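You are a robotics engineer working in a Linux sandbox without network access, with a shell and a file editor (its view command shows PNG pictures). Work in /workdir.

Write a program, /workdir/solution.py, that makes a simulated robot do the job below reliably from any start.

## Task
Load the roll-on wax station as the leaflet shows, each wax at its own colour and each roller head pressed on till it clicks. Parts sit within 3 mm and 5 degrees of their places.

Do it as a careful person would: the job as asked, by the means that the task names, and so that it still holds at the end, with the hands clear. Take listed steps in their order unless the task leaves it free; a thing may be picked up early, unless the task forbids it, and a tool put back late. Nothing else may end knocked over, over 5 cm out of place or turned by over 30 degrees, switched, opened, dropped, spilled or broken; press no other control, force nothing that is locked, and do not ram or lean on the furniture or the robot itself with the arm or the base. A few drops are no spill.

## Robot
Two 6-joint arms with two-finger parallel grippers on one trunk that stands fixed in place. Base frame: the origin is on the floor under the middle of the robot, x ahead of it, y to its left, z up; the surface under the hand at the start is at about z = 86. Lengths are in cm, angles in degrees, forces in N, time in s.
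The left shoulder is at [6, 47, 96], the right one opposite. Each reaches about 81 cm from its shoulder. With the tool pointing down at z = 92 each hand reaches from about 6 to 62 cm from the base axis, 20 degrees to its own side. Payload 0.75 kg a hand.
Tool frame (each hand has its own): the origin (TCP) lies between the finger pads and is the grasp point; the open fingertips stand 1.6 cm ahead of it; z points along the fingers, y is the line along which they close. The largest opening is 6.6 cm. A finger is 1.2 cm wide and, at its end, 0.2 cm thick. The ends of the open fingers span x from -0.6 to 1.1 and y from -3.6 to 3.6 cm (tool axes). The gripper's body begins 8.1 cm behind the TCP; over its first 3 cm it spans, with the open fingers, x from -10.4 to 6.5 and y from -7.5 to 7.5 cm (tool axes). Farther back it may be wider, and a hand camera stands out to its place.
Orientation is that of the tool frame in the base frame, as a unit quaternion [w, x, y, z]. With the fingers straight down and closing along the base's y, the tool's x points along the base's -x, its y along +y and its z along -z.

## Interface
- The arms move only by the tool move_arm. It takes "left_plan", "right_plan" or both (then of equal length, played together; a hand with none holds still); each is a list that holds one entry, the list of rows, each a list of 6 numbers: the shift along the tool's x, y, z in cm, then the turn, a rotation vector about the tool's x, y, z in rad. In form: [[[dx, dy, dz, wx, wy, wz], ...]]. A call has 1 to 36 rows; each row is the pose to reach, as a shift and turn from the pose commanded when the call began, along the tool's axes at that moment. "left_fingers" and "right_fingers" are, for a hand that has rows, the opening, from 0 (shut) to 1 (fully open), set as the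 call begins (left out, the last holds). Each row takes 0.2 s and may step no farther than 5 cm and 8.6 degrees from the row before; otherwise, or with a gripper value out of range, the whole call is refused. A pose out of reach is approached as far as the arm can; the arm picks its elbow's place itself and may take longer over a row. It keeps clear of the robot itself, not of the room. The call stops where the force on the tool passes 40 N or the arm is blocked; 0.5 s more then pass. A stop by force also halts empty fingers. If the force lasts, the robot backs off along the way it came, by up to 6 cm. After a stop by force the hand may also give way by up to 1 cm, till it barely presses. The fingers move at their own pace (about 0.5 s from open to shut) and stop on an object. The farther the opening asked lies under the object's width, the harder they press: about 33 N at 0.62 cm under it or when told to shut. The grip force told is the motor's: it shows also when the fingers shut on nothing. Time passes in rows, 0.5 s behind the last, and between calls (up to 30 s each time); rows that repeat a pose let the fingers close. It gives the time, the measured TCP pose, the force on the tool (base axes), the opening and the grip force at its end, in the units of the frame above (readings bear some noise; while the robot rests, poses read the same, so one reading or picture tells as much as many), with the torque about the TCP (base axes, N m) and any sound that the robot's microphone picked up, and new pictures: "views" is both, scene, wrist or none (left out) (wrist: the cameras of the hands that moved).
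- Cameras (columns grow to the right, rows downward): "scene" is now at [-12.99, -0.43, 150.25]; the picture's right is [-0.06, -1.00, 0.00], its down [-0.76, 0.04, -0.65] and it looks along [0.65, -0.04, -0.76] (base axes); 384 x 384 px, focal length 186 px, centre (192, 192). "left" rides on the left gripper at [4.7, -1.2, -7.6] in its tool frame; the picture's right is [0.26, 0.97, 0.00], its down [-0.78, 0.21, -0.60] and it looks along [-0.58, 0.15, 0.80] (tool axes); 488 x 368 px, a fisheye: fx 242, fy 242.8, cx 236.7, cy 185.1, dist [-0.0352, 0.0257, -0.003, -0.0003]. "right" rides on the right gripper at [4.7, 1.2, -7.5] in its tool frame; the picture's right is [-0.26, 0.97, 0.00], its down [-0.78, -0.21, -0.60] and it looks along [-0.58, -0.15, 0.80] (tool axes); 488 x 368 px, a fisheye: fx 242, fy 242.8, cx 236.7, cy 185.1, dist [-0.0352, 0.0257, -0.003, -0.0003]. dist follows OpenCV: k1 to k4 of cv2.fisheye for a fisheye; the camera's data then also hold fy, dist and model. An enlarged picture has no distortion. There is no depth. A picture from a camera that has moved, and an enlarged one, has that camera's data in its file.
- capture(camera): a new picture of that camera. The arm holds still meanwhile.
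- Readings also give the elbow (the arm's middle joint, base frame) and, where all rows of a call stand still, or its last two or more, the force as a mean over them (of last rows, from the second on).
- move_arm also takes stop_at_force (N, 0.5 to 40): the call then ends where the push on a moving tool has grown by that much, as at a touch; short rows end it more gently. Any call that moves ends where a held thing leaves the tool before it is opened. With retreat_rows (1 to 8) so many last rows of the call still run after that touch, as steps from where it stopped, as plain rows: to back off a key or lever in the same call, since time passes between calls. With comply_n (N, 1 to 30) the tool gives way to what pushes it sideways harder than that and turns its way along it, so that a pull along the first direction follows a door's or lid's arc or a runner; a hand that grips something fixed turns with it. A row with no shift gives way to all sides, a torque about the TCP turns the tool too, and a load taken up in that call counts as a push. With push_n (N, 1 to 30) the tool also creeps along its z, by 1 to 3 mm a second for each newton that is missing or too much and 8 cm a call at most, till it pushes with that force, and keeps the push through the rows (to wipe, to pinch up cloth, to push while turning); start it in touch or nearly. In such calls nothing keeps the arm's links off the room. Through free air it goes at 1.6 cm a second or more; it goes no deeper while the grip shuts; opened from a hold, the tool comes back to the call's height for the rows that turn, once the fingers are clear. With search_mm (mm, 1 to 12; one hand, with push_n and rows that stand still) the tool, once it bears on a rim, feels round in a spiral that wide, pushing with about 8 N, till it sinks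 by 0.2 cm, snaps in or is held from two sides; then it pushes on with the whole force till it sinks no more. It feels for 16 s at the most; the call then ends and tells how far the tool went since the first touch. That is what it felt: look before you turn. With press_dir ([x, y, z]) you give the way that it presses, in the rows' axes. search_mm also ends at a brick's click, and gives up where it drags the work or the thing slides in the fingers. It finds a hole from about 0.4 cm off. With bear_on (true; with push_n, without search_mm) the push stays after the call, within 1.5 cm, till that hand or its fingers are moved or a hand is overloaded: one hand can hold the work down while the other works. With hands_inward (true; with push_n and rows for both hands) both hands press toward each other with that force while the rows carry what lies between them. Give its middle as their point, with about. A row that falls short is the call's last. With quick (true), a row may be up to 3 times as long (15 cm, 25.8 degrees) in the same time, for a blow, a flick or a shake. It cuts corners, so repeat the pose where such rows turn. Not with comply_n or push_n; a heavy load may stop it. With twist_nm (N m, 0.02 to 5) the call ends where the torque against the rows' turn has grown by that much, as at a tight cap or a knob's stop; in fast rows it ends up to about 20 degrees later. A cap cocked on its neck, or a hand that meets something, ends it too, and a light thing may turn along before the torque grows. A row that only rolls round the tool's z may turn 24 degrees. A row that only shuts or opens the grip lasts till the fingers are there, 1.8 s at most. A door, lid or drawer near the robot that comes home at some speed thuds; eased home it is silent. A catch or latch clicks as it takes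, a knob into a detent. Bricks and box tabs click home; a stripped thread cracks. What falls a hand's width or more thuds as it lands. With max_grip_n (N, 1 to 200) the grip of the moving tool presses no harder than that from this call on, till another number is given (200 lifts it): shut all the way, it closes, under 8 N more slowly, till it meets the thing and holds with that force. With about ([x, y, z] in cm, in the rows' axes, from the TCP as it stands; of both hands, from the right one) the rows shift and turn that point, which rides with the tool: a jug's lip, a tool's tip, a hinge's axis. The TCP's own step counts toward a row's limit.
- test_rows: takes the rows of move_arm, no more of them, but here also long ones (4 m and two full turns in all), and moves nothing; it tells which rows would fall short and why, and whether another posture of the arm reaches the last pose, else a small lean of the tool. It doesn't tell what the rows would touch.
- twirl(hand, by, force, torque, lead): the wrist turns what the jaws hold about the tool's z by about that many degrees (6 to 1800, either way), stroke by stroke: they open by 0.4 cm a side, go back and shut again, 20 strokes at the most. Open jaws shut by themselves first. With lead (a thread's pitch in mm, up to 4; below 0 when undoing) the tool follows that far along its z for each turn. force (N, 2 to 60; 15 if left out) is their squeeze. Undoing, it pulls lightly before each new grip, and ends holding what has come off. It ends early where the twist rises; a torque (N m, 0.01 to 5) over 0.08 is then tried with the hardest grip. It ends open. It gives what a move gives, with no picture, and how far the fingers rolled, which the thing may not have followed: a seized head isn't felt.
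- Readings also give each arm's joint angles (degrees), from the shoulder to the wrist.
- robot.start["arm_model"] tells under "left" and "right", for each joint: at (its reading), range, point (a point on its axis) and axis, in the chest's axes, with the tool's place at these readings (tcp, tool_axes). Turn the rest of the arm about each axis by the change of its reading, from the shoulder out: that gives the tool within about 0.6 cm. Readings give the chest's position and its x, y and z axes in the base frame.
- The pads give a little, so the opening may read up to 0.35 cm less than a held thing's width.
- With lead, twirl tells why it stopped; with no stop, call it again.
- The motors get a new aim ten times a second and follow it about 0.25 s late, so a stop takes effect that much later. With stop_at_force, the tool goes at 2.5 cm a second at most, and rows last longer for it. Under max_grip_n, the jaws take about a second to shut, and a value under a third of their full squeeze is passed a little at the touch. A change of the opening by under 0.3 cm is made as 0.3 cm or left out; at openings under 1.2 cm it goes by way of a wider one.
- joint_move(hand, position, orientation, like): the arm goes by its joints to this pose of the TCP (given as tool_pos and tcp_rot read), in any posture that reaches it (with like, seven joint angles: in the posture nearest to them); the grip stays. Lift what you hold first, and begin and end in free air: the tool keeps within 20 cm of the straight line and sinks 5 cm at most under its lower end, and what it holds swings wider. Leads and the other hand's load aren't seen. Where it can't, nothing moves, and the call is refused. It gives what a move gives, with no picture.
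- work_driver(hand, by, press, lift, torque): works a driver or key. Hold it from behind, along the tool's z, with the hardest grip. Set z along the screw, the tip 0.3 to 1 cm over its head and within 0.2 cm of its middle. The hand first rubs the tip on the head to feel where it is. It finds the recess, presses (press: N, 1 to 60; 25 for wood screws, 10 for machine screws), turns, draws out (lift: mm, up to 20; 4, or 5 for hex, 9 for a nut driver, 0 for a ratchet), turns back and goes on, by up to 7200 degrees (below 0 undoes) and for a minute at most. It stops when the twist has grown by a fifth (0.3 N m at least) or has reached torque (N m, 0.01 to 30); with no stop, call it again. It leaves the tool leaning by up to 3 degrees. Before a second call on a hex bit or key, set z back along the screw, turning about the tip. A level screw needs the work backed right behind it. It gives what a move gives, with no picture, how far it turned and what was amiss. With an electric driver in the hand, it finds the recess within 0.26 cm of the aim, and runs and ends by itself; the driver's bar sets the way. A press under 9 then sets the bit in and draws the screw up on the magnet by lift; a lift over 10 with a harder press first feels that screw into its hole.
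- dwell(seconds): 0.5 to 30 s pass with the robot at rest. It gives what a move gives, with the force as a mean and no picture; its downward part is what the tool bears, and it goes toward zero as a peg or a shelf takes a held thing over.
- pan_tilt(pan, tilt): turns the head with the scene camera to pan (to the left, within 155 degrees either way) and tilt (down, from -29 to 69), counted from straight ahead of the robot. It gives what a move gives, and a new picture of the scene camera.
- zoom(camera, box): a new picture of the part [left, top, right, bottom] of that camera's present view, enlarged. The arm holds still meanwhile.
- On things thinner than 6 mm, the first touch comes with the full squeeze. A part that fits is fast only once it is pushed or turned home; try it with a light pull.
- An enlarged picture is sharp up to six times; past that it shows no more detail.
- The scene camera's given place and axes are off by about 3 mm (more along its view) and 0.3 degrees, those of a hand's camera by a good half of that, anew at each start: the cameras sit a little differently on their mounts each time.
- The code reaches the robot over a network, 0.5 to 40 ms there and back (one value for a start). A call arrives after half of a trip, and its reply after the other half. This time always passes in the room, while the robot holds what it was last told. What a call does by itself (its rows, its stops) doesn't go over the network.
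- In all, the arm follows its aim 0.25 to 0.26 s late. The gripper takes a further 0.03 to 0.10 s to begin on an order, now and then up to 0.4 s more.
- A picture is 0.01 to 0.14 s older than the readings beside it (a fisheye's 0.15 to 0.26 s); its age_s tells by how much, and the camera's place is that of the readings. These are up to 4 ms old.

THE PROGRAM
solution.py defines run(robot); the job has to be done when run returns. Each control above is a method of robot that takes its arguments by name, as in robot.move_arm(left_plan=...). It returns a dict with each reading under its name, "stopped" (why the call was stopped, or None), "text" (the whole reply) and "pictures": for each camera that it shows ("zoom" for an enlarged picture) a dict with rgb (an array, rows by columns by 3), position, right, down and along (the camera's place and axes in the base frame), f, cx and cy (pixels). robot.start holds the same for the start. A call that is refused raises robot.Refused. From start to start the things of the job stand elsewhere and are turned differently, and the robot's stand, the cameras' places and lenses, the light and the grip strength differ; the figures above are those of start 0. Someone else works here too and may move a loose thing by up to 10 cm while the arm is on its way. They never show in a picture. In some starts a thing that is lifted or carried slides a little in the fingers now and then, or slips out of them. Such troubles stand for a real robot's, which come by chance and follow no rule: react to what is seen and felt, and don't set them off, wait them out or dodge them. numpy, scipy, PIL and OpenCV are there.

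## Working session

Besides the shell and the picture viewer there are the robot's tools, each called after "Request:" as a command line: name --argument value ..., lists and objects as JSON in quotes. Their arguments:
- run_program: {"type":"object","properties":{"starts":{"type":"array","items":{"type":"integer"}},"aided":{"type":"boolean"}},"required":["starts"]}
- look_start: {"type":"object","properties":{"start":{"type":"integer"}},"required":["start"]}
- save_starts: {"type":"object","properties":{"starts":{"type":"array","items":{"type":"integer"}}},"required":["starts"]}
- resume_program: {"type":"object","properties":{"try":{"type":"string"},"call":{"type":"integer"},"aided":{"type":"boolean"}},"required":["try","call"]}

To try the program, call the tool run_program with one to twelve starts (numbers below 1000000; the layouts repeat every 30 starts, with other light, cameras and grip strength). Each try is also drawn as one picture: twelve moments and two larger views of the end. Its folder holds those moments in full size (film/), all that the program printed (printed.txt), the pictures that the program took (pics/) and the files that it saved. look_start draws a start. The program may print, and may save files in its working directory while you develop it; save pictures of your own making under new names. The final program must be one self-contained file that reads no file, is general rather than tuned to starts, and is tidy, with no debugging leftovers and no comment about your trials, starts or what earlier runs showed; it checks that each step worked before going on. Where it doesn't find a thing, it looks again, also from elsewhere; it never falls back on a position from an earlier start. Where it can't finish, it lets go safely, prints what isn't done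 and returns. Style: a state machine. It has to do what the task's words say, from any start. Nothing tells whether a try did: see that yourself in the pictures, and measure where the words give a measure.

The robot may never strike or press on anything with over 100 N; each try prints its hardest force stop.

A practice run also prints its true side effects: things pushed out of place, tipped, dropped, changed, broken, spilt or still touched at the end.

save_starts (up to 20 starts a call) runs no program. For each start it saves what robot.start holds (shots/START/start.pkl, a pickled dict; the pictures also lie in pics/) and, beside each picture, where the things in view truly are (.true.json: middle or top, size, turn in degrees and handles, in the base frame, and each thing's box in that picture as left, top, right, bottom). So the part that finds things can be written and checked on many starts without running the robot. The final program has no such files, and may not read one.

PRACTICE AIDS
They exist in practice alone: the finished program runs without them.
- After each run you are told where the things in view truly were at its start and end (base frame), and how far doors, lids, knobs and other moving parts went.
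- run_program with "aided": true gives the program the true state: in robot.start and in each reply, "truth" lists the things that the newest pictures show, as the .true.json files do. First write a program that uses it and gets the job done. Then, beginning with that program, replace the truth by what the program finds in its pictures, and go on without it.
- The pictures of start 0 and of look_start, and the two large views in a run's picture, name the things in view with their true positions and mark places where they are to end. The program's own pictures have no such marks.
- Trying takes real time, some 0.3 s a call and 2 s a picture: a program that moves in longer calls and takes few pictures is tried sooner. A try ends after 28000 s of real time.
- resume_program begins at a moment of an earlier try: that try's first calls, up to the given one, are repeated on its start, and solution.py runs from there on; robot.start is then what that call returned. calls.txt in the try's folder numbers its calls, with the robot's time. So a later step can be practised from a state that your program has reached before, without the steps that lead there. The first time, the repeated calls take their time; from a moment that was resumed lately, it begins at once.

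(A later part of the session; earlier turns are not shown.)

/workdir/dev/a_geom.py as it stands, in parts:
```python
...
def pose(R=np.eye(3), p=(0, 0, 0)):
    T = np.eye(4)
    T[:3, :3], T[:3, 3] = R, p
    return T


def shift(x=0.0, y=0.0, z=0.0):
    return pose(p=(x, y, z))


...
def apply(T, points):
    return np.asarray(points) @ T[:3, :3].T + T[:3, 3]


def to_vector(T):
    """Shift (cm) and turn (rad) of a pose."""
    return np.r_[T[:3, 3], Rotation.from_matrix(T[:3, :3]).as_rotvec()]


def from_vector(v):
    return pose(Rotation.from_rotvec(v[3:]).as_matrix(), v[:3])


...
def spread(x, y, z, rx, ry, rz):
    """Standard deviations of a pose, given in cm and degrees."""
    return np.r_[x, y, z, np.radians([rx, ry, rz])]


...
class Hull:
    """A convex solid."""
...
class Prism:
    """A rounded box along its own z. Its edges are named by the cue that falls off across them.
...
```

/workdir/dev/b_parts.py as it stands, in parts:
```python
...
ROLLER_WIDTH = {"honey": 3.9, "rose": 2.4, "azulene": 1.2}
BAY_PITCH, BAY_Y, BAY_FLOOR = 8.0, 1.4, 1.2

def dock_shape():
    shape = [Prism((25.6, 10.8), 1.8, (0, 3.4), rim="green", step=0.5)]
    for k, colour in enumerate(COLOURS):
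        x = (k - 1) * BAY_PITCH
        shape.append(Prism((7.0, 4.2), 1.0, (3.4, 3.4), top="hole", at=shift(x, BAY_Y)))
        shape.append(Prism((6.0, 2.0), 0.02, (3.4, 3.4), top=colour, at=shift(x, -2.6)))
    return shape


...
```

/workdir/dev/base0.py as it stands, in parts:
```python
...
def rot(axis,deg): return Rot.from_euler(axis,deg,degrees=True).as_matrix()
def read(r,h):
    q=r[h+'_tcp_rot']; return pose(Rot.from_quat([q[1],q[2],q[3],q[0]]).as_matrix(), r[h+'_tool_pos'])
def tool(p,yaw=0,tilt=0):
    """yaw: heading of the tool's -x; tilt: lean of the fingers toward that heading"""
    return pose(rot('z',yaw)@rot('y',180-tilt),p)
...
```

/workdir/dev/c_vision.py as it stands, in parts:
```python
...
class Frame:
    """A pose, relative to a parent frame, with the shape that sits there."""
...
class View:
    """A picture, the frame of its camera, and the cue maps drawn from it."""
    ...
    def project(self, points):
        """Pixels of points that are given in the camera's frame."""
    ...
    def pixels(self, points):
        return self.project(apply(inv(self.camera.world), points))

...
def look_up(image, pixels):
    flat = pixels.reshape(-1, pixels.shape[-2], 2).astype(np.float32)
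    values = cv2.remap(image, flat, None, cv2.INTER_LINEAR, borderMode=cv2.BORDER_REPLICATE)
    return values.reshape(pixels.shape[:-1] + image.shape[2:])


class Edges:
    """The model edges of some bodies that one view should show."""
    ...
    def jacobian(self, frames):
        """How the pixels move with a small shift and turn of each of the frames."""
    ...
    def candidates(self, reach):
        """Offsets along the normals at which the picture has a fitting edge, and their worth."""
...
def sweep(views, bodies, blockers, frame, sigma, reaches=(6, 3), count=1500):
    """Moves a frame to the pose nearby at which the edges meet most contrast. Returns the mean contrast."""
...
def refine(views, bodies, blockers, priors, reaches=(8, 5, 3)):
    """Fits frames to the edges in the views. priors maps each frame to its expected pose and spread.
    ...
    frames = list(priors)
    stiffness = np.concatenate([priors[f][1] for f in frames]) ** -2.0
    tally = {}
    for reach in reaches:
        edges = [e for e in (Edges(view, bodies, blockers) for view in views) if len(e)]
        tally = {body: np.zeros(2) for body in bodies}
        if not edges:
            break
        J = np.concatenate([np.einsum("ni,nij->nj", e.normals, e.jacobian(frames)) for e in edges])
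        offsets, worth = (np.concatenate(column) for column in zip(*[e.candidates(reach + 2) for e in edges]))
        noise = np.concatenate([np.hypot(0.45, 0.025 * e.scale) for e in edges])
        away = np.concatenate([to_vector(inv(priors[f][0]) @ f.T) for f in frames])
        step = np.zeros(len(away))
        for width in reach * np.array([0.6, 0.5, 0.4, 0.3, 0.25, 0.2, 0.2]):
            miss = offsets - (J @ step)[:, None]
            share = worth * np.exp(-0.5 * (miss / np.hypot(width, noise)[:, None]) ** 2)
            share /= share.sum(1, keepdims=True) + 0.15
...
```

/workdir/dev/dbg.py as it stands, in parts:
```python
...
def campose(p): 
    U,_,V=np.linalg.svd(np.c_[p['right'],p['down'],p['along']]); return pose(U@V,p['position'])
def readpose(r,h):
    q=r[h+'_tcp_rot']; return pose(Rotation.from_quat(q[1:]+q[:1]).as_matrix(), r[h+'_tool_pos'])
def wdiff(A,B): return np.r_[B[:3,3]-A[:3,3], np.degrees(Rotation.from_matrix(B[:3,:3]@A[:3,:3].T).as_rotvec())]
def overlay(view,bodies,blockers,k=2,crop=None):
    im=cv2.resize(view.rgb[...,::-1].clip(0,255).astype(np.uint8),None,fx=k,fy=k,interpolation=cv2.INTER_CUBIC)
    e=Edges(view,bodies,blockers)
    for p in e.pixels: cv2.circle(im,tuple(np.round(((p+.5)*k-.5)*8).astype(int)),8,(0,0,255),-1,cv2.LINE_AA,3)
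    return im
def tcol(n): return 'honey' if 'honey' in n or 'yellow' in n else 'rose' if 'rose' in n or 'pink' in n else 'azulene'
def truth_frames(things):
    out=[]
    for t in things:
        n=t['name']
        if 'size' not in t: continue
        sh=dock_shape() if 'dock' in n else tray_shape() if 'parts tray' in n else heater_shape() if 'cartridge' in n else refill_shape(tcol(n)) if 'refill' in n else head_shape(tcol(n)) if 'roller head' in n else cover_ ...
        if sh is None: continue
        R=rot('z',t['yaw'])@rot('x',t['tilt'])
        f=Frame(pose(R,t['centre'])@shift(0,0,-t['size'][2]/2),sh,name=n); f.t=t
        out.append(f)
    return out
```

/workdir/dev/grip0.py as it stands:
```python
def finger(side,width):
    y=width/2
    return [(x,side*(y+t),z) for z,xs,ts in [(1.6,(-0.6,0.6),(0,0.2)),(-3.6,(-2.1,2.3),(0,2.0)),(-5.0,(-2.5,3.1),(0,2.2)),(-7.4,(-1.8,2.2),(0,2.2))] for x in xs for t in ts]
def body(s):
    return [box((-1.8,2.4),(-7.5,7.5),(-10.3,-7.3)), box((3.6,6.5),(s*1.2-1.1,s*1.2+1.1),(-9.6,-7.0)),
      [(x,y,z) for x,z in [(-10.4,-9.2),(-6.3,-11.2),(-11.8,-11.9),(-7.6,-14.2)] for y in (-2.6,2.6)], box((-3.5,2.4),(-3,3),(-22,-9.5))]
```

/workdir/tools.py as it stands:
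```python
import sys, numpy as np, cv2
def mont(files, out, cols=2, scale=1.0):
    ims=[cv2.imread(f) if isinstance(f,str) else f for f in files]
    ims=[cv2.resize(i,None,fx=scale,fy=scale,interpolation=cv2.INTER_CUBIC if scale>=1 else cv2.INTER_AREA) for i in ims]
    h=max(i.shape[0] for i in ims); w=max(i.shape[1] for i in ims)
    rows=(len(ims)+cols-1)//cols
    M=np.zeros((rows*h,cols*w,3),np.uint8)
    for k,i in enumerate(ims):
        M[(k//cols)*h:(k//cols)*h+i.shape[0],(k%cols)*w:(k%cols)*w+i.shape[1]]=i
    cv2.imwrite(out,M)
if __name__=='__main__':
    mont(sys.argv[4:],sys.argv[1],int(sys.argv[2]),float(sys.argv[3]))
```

View /workdir/v/a.png

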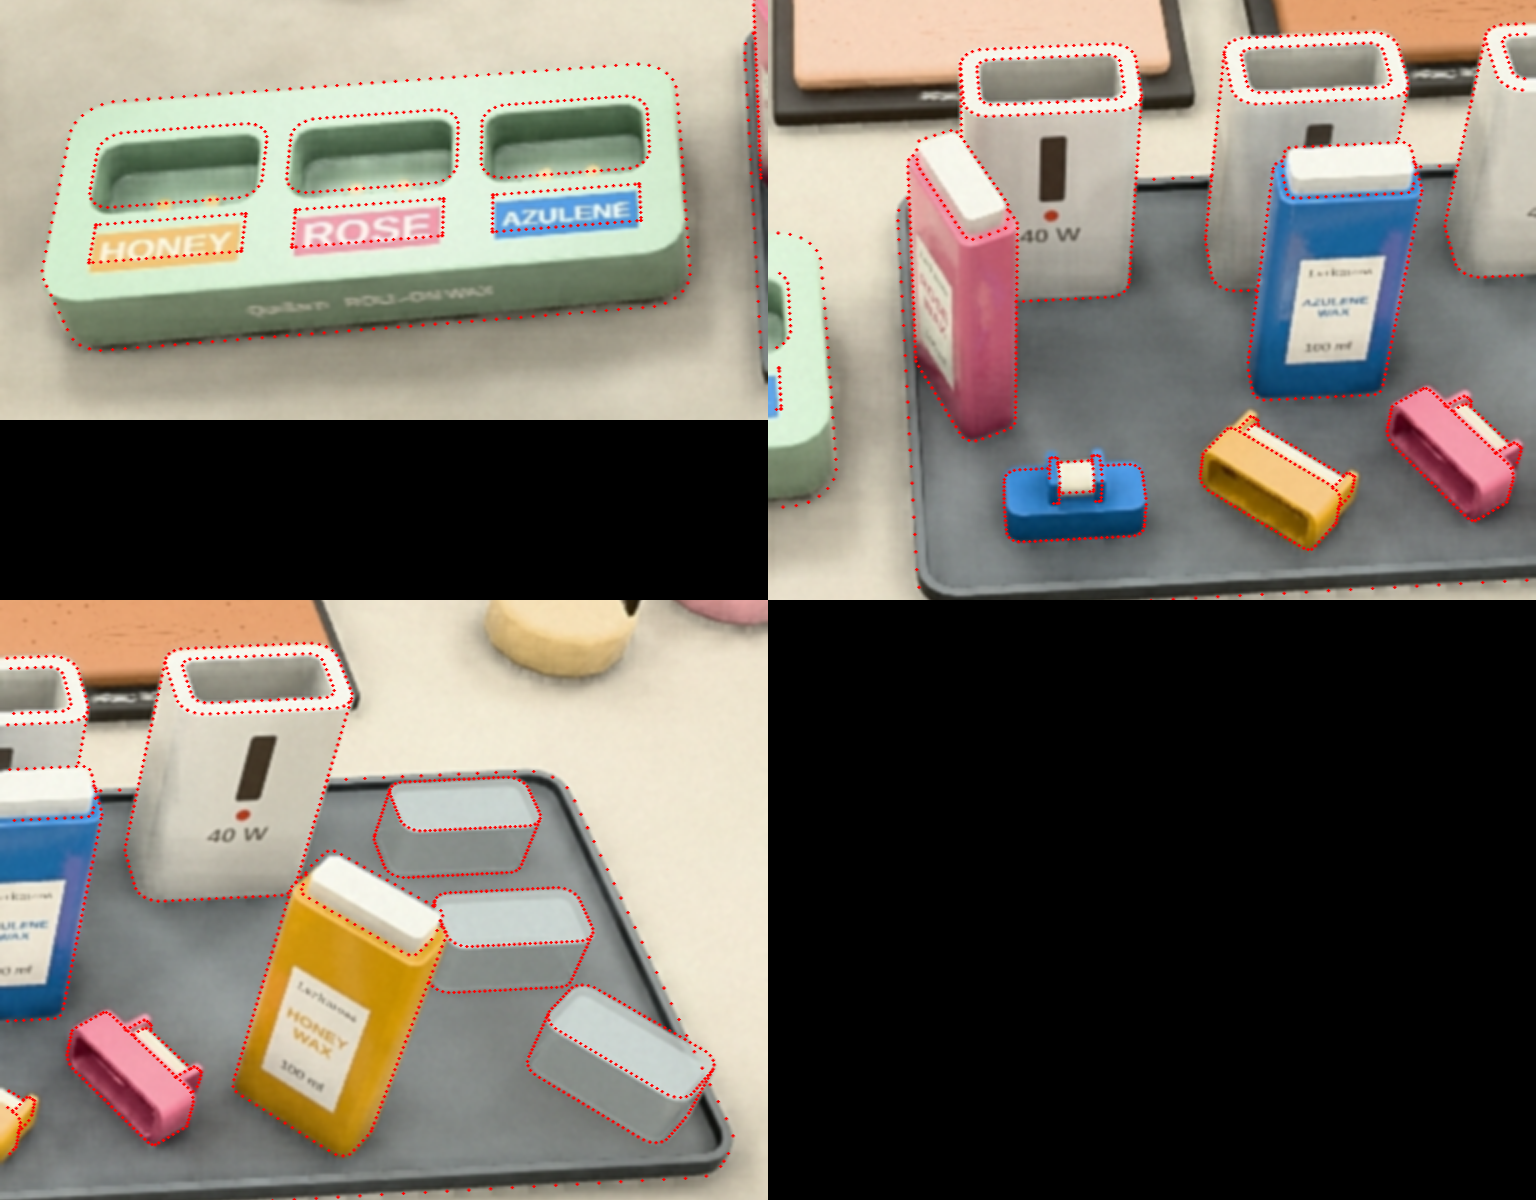

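```bash
cd /workdir; sed -i 's/BAY_PITCH, BAY_Y, BAY_FLOOR = 8.0, 1.4, 1.2/BAY_PITCH, BAY_Y, BAY_FLOOR = 8.0, 1.2, 1.2/; s/at=shift(x, -2.6)/at=shift(x, -2.9)/' dev/b_parts.py; cat > dev/t3.py <<'EOF'
for f in ['a_geom','b_parts','c_vision','dbg']: exec(open(f'dev/{f}.py').read())
exec(open('dev/grip0.py').read())
class Fingers(Frame):
    def hides(self, eye, points):
        back = inv(self.world); eye, points = apply(back, eye), apply(back, points)
        return np.any([Hull(finger(s,6.6)).hides(eye,points,0.3) for s in (1,-1)],0)
out=[];ims=[]
for run in ['006','005']:
  L=pickle.load(open(f'runs/{run}_start0/log.pkl','rb'))
  B=truth_frames(L[0][1]['truth'])
  M={h:inv(readpose(L[0][1],h))@campose(L[0][1]['pictures'][h]) for h in ('left','right')}
  for i,(n,r) in enumerate(L):
    if n not in('left','right','start'): continue
    for h in (['left','right'] if n=='start' else [n]):
        if n=='start' and (h=='left' or run=='005'): continue
        p=r['pictures'][h]; T0=campose(p)@inv(M[h]); tool=Fingers(T0.copy()); cam=Frame(M[h],parent=tool)
        V=[View(p,cam)]
        Bs=B if run=='005' or len(out)<12 else [b for b in B if 'azul' not in b.name and 'roller' not in b.name]
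        best=None
        for rep in range(2):
            s=sweep(V,Bs,Bs+[tool],tool,spread(1.2,1.2,1,3,3,3)/(1+rep),(10,5,3),3000)
        refine(V,Bs,Bs+[tool],{tool:(T0,spread(2,2,2,5,5,5))})
        if n!='start': V.append(View(L[i+1][1]['pictures']['zoom'],cam))
        t=refine(V,Bs,Bs+[tool],{tool:(T0,spread(2,2,2,5,5,5))})
        t=sum(t.values())
        q=L[i-1][1].get(h+'_joint angles') if n!='start' else r[h+'_joint angles']
        print(len(out),h,T0[:3,3].round(1),'%.2f'%s,t,'err',wdiff(T0,tool.T),q)
        out.append((run,i,h,T0,tool.T.copy(),M[h],q,[b.name+str(b.t['centre']) for b in Bs]))
        ims.append(overlay(V[0],Bs,Bs+[tool],1))
pickle.dump(out,open('dev/t3.pkl','wb'))
mont(ims[1:13],'v/a.png',4,0.85)
EOF
python3 dev/t3.py
```

```text
0 right [ 28.6 -30.5 117.3] 0.59 [ 982 1354] err [ 0.56  0.56  0.22 -3.46 -3.91 -0.86] [36.0, -10.8, 0.0, 79.9, 0.2, 111.6, 36.0]
1 left [41.7 22.1 99.8] 0.57 [211 547] err [ 0.67  0.3   1.02 -0.92  3.99 -4.09] [35.0, 16.0, 0.0, 80.6, -0.3, 84.3, 4.8]
2 left [41.8 15.2 97.9] 0.50 [ 963 2038] err [ 0.23  0.26  0.38  0.95 -1.9  -1.96] [35.2, 17.1, 0.0, 84.7, 16.7, 67.8, -60.1]
3 left [41.9 14.3 95.6] 0.72 [296 600] err [ 0.36 -0.22  0.25  0.4   0.8  -4.8 ] [44.1, 21.0, 0.0, 81.6, -4.6, 69.0, 25.3]
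4 left [41.  10.  98.7] 0.42 [ 488 1219] err [ 0.18  0.14  0.17  1.3  -2.14 -2.13] [41.4, 14.8, 0.0, 89.0, 16.8, 52.4, -36.5]
5 left [ 35.8  -4.8 100.3] 0.53 [1066 2050] err [ 0.05  0.39  0.02  0.12 -1.94 -2.89] [60.0, 26.7, 0.0, 69.5, 0.0, 49.9, -0.4]
6 right [ 33.8  -8.3 103. ] 0.51 [1073 1993] err [-0.39  0.71  0.66 -1.69 -4.72  1.49] [59.6, 12.8, 0.0, 81.3, -13.4, 71.2, 42.1]
7 right [33.9 -7.9 94.4] 0.54 [ 775 1125] err [-0.33  1.26  0.68 -1.11 -4.96  2.88] [59.7, 16.5, 0.0, 92.9, -15.4, 55.9, 46.5]
8 right [ 33.9 -12.7  92.3] 0.51 [555 972] err [-0.15  1.63  0.44 -0.81 -4.55  4.34] [58.3, 14.5, 0.0, 100.0, -20.0, 57.3, 67.4]
9 right [ 34.  -13.  101.9] 0.57 [1092 1940] err [-0.03  1.23 -0.19 -1.67 -5.59  2.09] [58.2, 9.6, 0.0, 87.9, -17.8, 74.1, 61.7]
10 right [ 48.  -26.1 100.9] 0.68 [599 891] err [-0.18  0.75  0.09 -3.58 -4.35  1.09] [26.4, 22.4, 0.0, 68.8, 0.2, 89.0, 6.5]
11 right [ 48.  -16.3 100.9] 0.59 [ 580 1082] err [-0.16  0.35 -0.38 -4.44 -3.75 -0.43] [30.6, 23.6, 0.0, 69.1, 15.2, 75.1, -51.2]
12 right [ 41.3 -16.  100.2] 0.47 [ 605 1143] err [ 0.05  0.47 -0.28 -3.75 -4.2   1.21] [34.0, 11.2, 0.0, 89.9, 19.4, 63.5, -52.2]
13 right [ 36.1 -26.8 101.5] 0.62 [ 741 1172] err [ 0.36  0.53  0.01 -3.02 -4.72  2.73] [33.8, 1.8, 0.0, 96.6, 0.3, 82.5, 33.0]
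14 right [ 35.9 -37.7 102.8] 0.55 [579 963] err [ 0.46  1.09  0.7  -4.64 -2.03  1.49] [21.6, -19.8, 0.0, 118.6, -7.7, 63.4, 24.1]
15 right [ 36.  -38.   91.8] 0.56 [398 856] err [ 0.19  1.18  1.18 -3.52 -2.79  3.35] [24.2, -15.9, 0.0, 141.3, -24.8, 29.2, 44.0]
16 right [ 30.  -15.1 108. ] 0.61 [1501 2348] err [ 0.05  0.93 -0.24 -2.03 -5.84  0.86] None
17 right [ 41.9 -26.1 103.2] 0.59 [1061 1874] err [-0.15  0.88  0.33 -3.88 -4.29  1.46] None
18 right [ 41.9 -26.  103. ] 0.56 [1105 1807] err [ 0.32  0.41  0.01 -3.82 -3.78  0.76] None
19 right [ 42.1 -25.9 102.5] 0.54 [1568 2496] err [-0.03  0.08 -0.53 -4.34 -3.15  1.09] None
20 right [ 38.2 -16.9 102.4] 0.54 [1323 2234] err [-0.31  0.15 -0.64 -3.81 -4.22  1.37] None
21 right [ 37.8 -10.2 102.8] 0.61 [ 891 1444] err [-0.38  0.54 -0.06 -2.22 -4.36  2.33] None
22 right [ 36.  -36.8  95.4] 0.64 [747 974] err [ 0.32 -0.06  0.32 -3.74 -3.63  2.82] None
```

View /workdir/v/a.png

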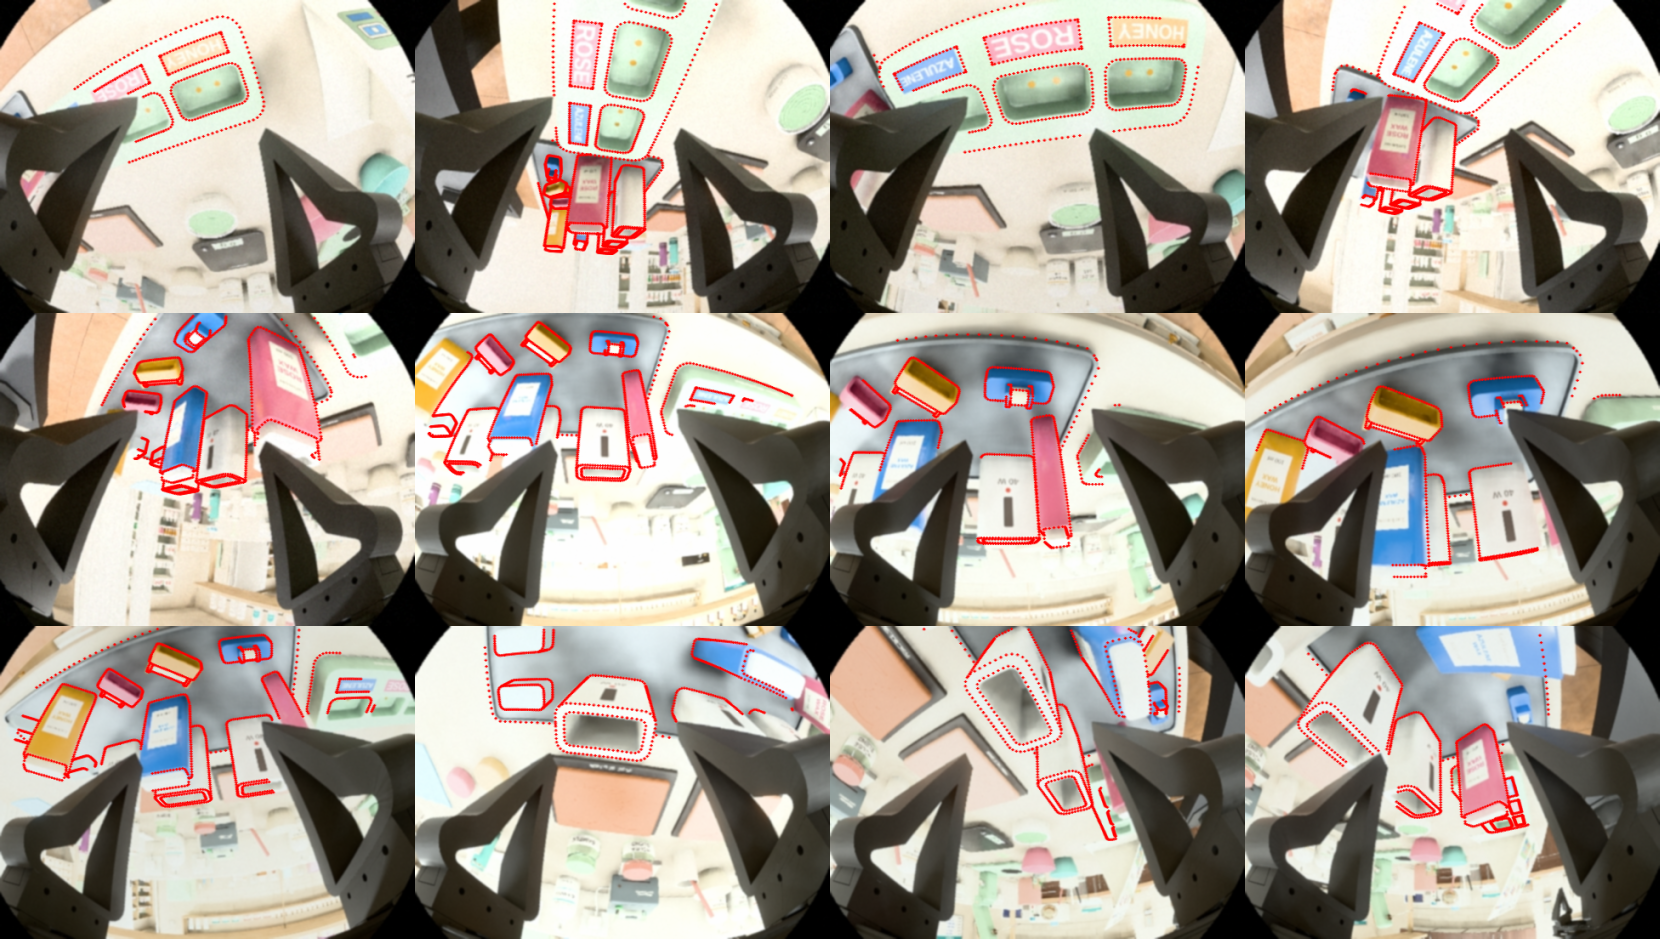

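```bash
cd /workdir; cat > dev/t4.py <<'EOF'
for f in ['a_geom','b_parts','c_vision','dbg']: exec(open(f'dev/{f}.py').read())
exec(open('dev/grip0.py').read())
from scipy.spatial import cKDTree
FH=[Hull(finger(s,6.6)) for s in (1,-1)]
class Fingers(Frame):
    def hides(self, eye, points):
        back = inv(self.world); eye, points = apply(back, eye), apply(back, points)
        return np.any([h.hides(eye,points,0.3) for h in FH],0)
P=dict(dA=25.6,dB=10.8,dR=1.8,pitch=8,by=1.2,wA=7.0,wB=4.2,wR=1.0,ly=-2.9,lA=6.0,lB0=2.0,lB1=2.2,lB2=1.8,tA=40.6,tB=20.1,tR=1.5,tZ=0.9,
 hA=6.5,hB=3.7,hR=0.9,hZ=9.8,cA=5.3,cB=2.5,cR=0.5,rA=5.0,rB=2.2,rR=0.5,rZ=10.2,nA=4.4,nB=1.6,nR=0.3,nZ=11.2,
 kA=5.0,kB=2.2,kR=0.5,kZ=1.4,w0=3.9,w1=2.4,w2=1.2,e0=2.1,e1=1.35,e2=0.75,eT=0.25,eB=1.2,eZ=2.8,eR=0.3,rD=1.1,rC=2.2,vA=5.6,vB=2.8,vR=0.7,vZ=2.6,sA=4.5,sB=1.7,sR=0.3)
try: P.update(pickle.load(open('dev/P.pkl','rb')))
except Exception: pass
def shape(n,P):
    g=type('g',(),P)
    if 'dock' in n:
        s=[Prism((g.dA,g.dB),g.dR,(0,3.4),rim='green',step=.5)]
        for k,c in enumerate(COLOURS):
            s+=[Prism((g.wA,g.wB),g.wR,(3.4,3.4),top='hole',at=shift((k-1)*g.pitch,g.by)),Prism((g.lA,P[f'lB{k}']),.02,(3.4,3.4),top=c,at=shift((k-1)*g.pitch,g.ly))]
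        return s
    if 'tray' in n: return [Prism((g.tA,g.tB),g.tR,(0,g.tZ),rim='dark',step=.8,opaque=False)]
    if 'cartridge' in n: return [Prism((g.hA,g.hB),g.hR,(0,g.hZ),rim='any',top='white'),Prism((g.cA,g.cB),g.cR,(g.hZ,g.hZ),top='hole')]
    if 'dust' in n: return [Prism((g.vA,g.vB),g.vR,(0,g.vZ),rim='faint',top='clear',step=.2,opaque=False)]
    c=tcol(n); k=COLOURS.index(c)
    if 'refill' in n: return [Prism((g.rA,g.rB),g.rR,(0,g.rZ),rim=c),Prism((g.nA,g.nB),g.nR,(g.rZ,g.nZ),rim='white')]
    w=P[f'w{k}']; e=P[f'e{k}']; A=rot('y',90)
    ears=[Prism((g.eZ-1.0,g.eB),g.eR,(x-g.eT/2,x+g.eT/2),rim=c,at=pose(A,(0,0,(g.eZ+1)/2)),step=.2) for x in (-e,e)]
    return [Prism((g.kA,g.kB),g.kR,(0,g.kZ),rim=c,step=.2),Prism((g.rD,g.rD),g.rD/2-.001,(-w/2,w/2),rim='white',at=pose(A,(0,0,g.rC)),step=.2),Prism((g.sA,g.sB),g.sR,(0,0),top='any',at=pose(rot('x',180)),step=.2)]+ears
def keys(n):
    pre={'dock':'d pitch by wA wB wR l','tray':'t','cartridge':'h c','dust':'v','refill':'rA rB rR rZ n','roller':'k w0 w1 w2 e rD rC s'}
    for a,b in pre.items():
        if a in n: return [k for k in P if any(k.startswith(x) for x in b.split())]
out=pickle.load(open('dev/t3.pkl','rb'))
Ls={r:pickle.load(open(f'runs/{r}_start0/log.pkl','rb')) for r in ('005','006')}
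B=truth_frames(Ls['006'][0][1]['truth']); ID={b.name+str(b.t['centre']):b for b in B}
pri={b:(b.T.copy(),spread(.05,.05,.03,.05,.05,.4) if b.t['tilt']==0 else spread(.05,.03,.08,.3,.4,.05)) for b in B}
groups=[]
for run,i,h,T0,T,M,q,ids in out[1:]:
    tool=Fingers(T.copy()); cam=Frame(M,parent=tool); L=Ls[run]
    V=[View(L[i+1][1]['pictures']['zoom'],cam),View(L[i][1]['pictures'][h],cam)]
    pri[tool]=(T.copy(),spread(2,2,2,5,5,5)); groups.append((V,[ID[k] for k in ids],[tool]))
L=Ls['006']; cam=Frame(campose(L[1][1]['pictures']['zoom'])); V=[View(L[i][1]['pictures']['zoom'],cam) for i in (1,2,3)]
pri[cam]=(cam.T.copy(),spread(.3,.3,.4,.3,.3,.3)); sweep(V,B,B,cam,pri[cam][1]); groups.append((V,B,[]))
frames=list(pri); K=list(P); P0=dict(P); nf=6*len(frames)
for it,reach in enumerate([10,8,6,5,4,4]):
    for b in B: b.shape=shape(b.name,P)
    alt={b:{k:Frame(b.T,shape(b.name,{**P,k:P[k]+0.02})) for k in keys(b.name)} for b in B}
    Js=[];O=[];W=[];N=[]
    for V,Bs,bl in groups:
        for v in V:
            e=Edges(v,Bs,Bs+bl)
            if not len(e): continue
            J=np.zeros((len(e),nf+len(K))); J[:,:nf]=np.einsum('ni,nij->nj',e.normals,e.jacobian(frames))
            for j,b in enumerate(Bs):
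                on=np.where(e.owners==j)[0]
                if not len(on): continue
                for k,f in alt[b].items():
                    e2=Edges(v,[f],[])
                    if not len(e2): continue
                    d,ix=cKDTree(np.c_[e2.points,e2.normals*.5]).query(np.c_[e.points[on],e.normals[on]*.5])
                    J[on,nf+K.index(k)]=np.where(d<0.03,((e2.pixels[ix]-e.pixels[on])*e.normals[on]).sum(1)/0.02,0)
            o,w=e.candidates(reach+2); Js.append(J);O.append(o);W.append(w);N.append(np.hypot(.45,.025*e.scale))
    J,O,W,N=map(np.concatenate,(Js,O,W,N))
    st=np.r_[np.concatenate([pri[f][1] for f in frames])**-2.,np.full(len(K),.2**-2)]
    away=np.r_[np.concatenate([to_vector(inv(pri[f][0])@f.T) for f in frames]),[P[k]-P0[k] for k in K]]
    step=np.zeros(len(st))
    for width in reach*np.array([.6,.5,.4,.3,.25,.2,.2]):
        miss=O-(J@step)[:,None]; sh=W*np.exp(-.5*(miss/np.hypot(width,N)[:,None])**2); sh/=sh.sum(1,keepdims=True)+.15
        H=(J.T*(sh.sum(1)/N**2/4))@J+np.diag(st)
        step+=np.linalg.solve(H,J.T@((sh*miss).sum(1)/N**2/4)-st*(away+step))
    for k,f in enumerate(frames): f.T=f.T@from_vector(step[6*k:6*k+6])
    for i,k in enumerate(K): P[k]+=step[nf+i]
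    print(it,np.mean(sh.sum(1)),np.sqrt((sh*(miss/N[:,None])**2).sum()/sh.sum()))
sd=np.sqrt(np.diag(np.linalg.inv(H)))[nf:]
print(' '.join(f'{k}={P[k]:.2f}'+('?' if s>.04 else '') for k,s in zip(K,sd)))
pickle.dump(P,open('dev/P.pkl','wb'))
pickle.dump([(o[2],o[3],g[2][0].T,o[6]) for o,g in zip(out[1:],groups)],open('dev/t4.pkl','wb'))
for b in B: b.shape=shape(b.name,P)
mont([overlay(groups[i][0][0],groups[i][1],groups[i][1]+groups[i][2],1) for i in (0,6,7,9,12,21)],'v/a.png',3,1)
EOF
time python3 dev/t4.py
```

```text
0 0.7394139905428244 2.3592060651283107
1 0.7261013166835332 1.997099603001278
2 0.698486970728882 1.6692390787262221
3 0.6799939824156941 1.5175049471010291
4 0.656187434704375 1.3680431884029431
5 0.6568488703762269 1.3606245917558164
dA=25.40 dB=10.62 dR=1.68 pitch=7.98 by=0.97 wA=6.62 wB=3.84 wR=0.95 ly=-3.10 lA=5.76 lB0=2.00 lB1=2.00 lB2=1.98 tA=40.64 tB=20.26 tR=1.11 tZ=0.65 hA=6.53 hB=3.72 hR=0.87 hZ=9.73 cA=5.03 cB=2.26 cR=0.50? rA=4.94 rB=2.16 rR=0.50 rZ=10.28 nA=4.16 nB=1.46 nR=0.34 nZ=11.21 kA=4.96 kB=2.15 kR=0.48 kZ=1.54 w0=3.92 w1=2.33 w2=1.17 e0=2.20 e1=1.40 e2=0.84 eT=0.27 eB=1.91 eZ=2.84 eR=0.55 rD=1.16 rC=2.13 vA=5.65 vB=2.84 vR=0.67 vZ=2.37 sA=4.90 sB=1.93 sR=0.30?
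real	0m34.707s
user	0m37.589s
sys	0m1.334s
```

View /workdir/v/a.png

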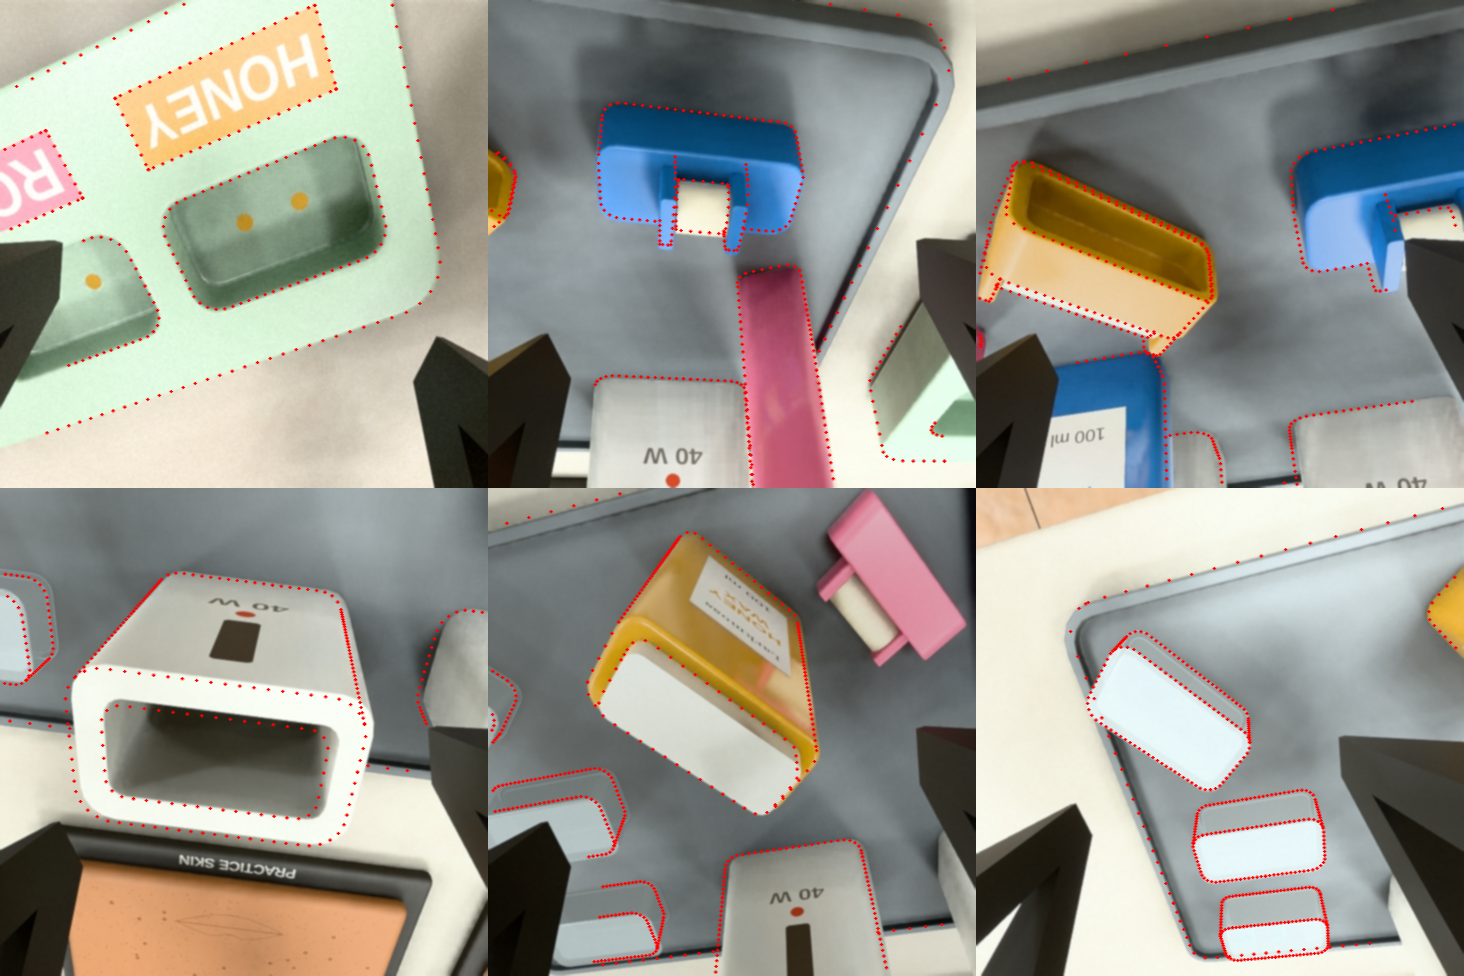

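```bash
cd /workdir; python3 - <<'EOF'
import pickle,cv2,numpy as np
from tools import mont
L=pickle.load(open('/workdir/runs/006_start0/log.pkl','rb'))
Z=[r['pictures']['zoom']['rgb'][...,::-1] for n,r in L if n in('rightz','leftz')]
def c(i,x,y,w,h,k): return cv2.resize(Z[i][y:y+h,x:x+w],None,fx=k,fy=k,interpolation=cv2.INTER_CUBIC)
mont([c(2,130,120,330,220,2.2),c(9,50,150,330,220,2.2),c(7,0,140,270,200,2.5),c(14,0,60,330,220,2.2)],'v/a.png',2,1)
for i in range(len(L)):
    if L[i][0] in('left','right'): print(L[i][1]['pictures'][L[i][0]]['position'],L[i+1][1]['pictures']['zoom']['position'],L[i][1]['pictures'][L[i][0]]['age_s'],end=' | ')
EOF
```

```text
[ 37.07  23.37 107.41] [ 37.08  23.36 107.41] 0.231 | [ 40.64  22.17 103.45] [ 40.65  22.17 103.45] 0.212 | [ 35.91  15.16 102.28] [ 35.91  15.16 102.28] 0.227 | [ 37.3   16.87 103.14] [ 37.3   16.87 103.14] 0.208 | [ 30.74   1.68 103.9 ] [ 30.76   1.67 103.9 ] 0.198 | [ 26.83  -9.41 108.48] [ 26.84  -9.39 108.48] 0.211 | [26.9  -9.15 99.84] [26.9  -9.15 99.83] 0.201 | [ 26.99 -11.41  97.84] [ 26.99 -11.42  97.84] 0.203 | [ 27.07 -11.54 107.43] [ 27.07 -11.53 107.45] 0.215 | [ 43.15 -26.5  108.47] [ 43.15 -26.49 108.49] 0.196 | [ 45.48 -22.91 106.46] [ 45.48 -22.91 106.46] 0.22 | [ 38.84 -23.   105.19] [ 38.82 -23.   105.16] 0.199 | [ 31.52 -25.49 109.06] [ 31.52 -25.49 109.06] 0.215 | [ 28.98 -36.46 108.41] [ 28.98 -36.47 108.4 ] 0.204 | [ 28.2  -36.64  95.99] [ 28.2  -36.65  95.97] 0.197 | 
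```

View /workdir/v/a.png

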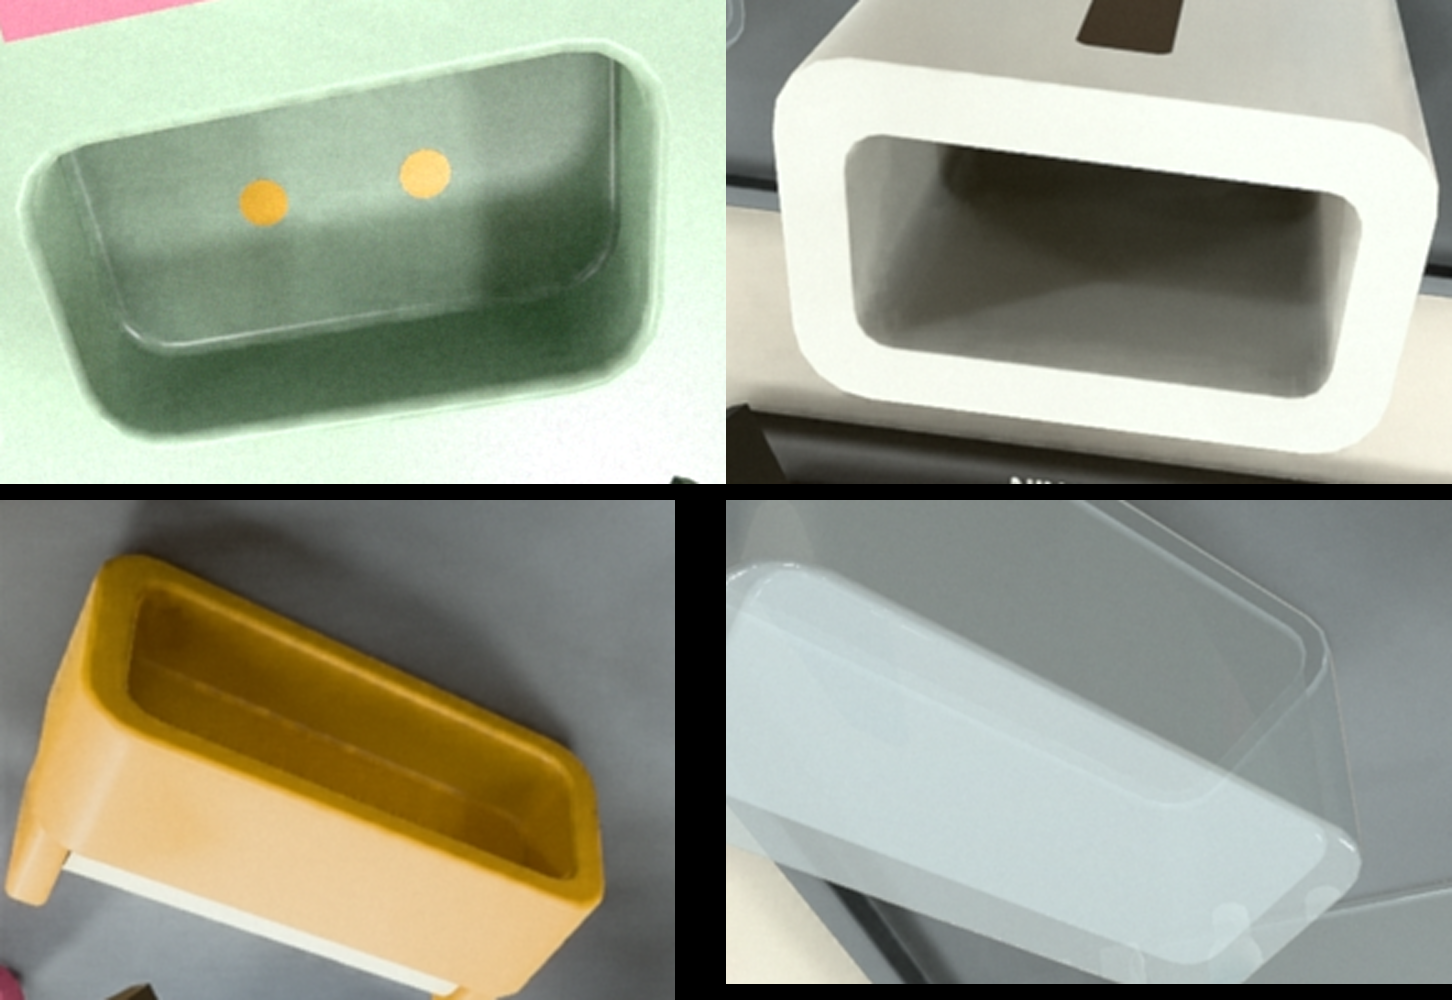

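```bash
cd /workdir; cat > dev/t5.py <<'EOF'
for f in ['a_geom','b_parts','c_vision','dbg']: exec(open(f'dev/{f}.py').read())
for run in ['006','005']:
  L=pickle.load(open(f'runs/{run}_start0/log.pkl','rb'))
  for i,(n,r) in enumerate(L):
    if n not in('left','right'): continue
    p=r['pictures'][n]; z=L[i+1][1]['pictures']['zoom']
    v=View(p,Frame(np.eye(4))); u=np.stack(np.meshgrid(np.arange(488),np.arange(488)),-1).astype(float)
    d=np.dstack([(u-[z['cx']-.5,z['cy']-.5])/z['f'],np.ones((488,488))])
    w=look_up(p['rgb'].astype(np.float32),v.project(d*10)).mean(2)
    zz=cv2.GaussianBlur(z['rgb'].astype(np.float32).mean(2),(0,0),1.5)
    # match tone
    o=np.argsort(zz.ravel()); zt=np.empty(zz.size,np.float32); zt[o]=np.sort(w.ravel()); zt=zt.reshape(zz.shape)
    Wm=np.eye(2,3,dtype=np.float32)
    cc,Wm=cv2.findTransformECC(zt,w,Wm,cv2.MOTION_AFFINE,(3,100,1e-6))
    c=np.array([244,244,1])
    print(n,z['f'],z['cx'],z['cy'],'%.3f'%cc,(Wm[:,:2]-np.eye(2)).ravel()*100,Wm@c-244)
EOF
python3 dev/t5.py | sed -n '1,4p;9,12p;17,19p'
```

```text
left 569.9 249.2 421.0 0.983 [-0.66  1.48  0.3  -3.49] [-2.24  3.85]
left 569.9 249.2 421.0 0.983 [ 0.35 -0.13 -0.14 -0.48] [-1.83  0.21]
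left 569.9 249.2 421.0 0.988 [ 0.02  0.06 -0.43  0.33] [-0.36 -1.4 ]
left 569.9 249.2 421.0 0.983 [ 0.56 -0.01  0.18 -0.13] [-2.82  1.9 ]
right 569.9 249.2 421.0 0.975 [ 0.62 -0.2   0.01 -0.36] [-0.08  4.09]
right 569.9 249.2 421.0 0.971 [-0.28  1.98 -0.65 -1.49] [-6.06  2.47]
right 569.9 249.2 421.0 0.979 [ 0.31 -0.4   0.15 -3.19] [2.71 6.49]
right 569.9 249.2 421.0 0.941 [ 0.04 -1.44  0.44  0.44] [ 4.36 -0.79]
right 402.3 234.9 376.9 0.981 [-0.42  0.86 -0.26 -1.68] [-2.93  2.25]
right 402.3 234.9 376.9 0.984 [ 0.31  0.34 -0.49  0.06] [-0.15 -0.24]
right 402.3 234.9 376.9 0.989 [-0.02 -0.25 -0.01 -0.11] [0.37 0.22]
```

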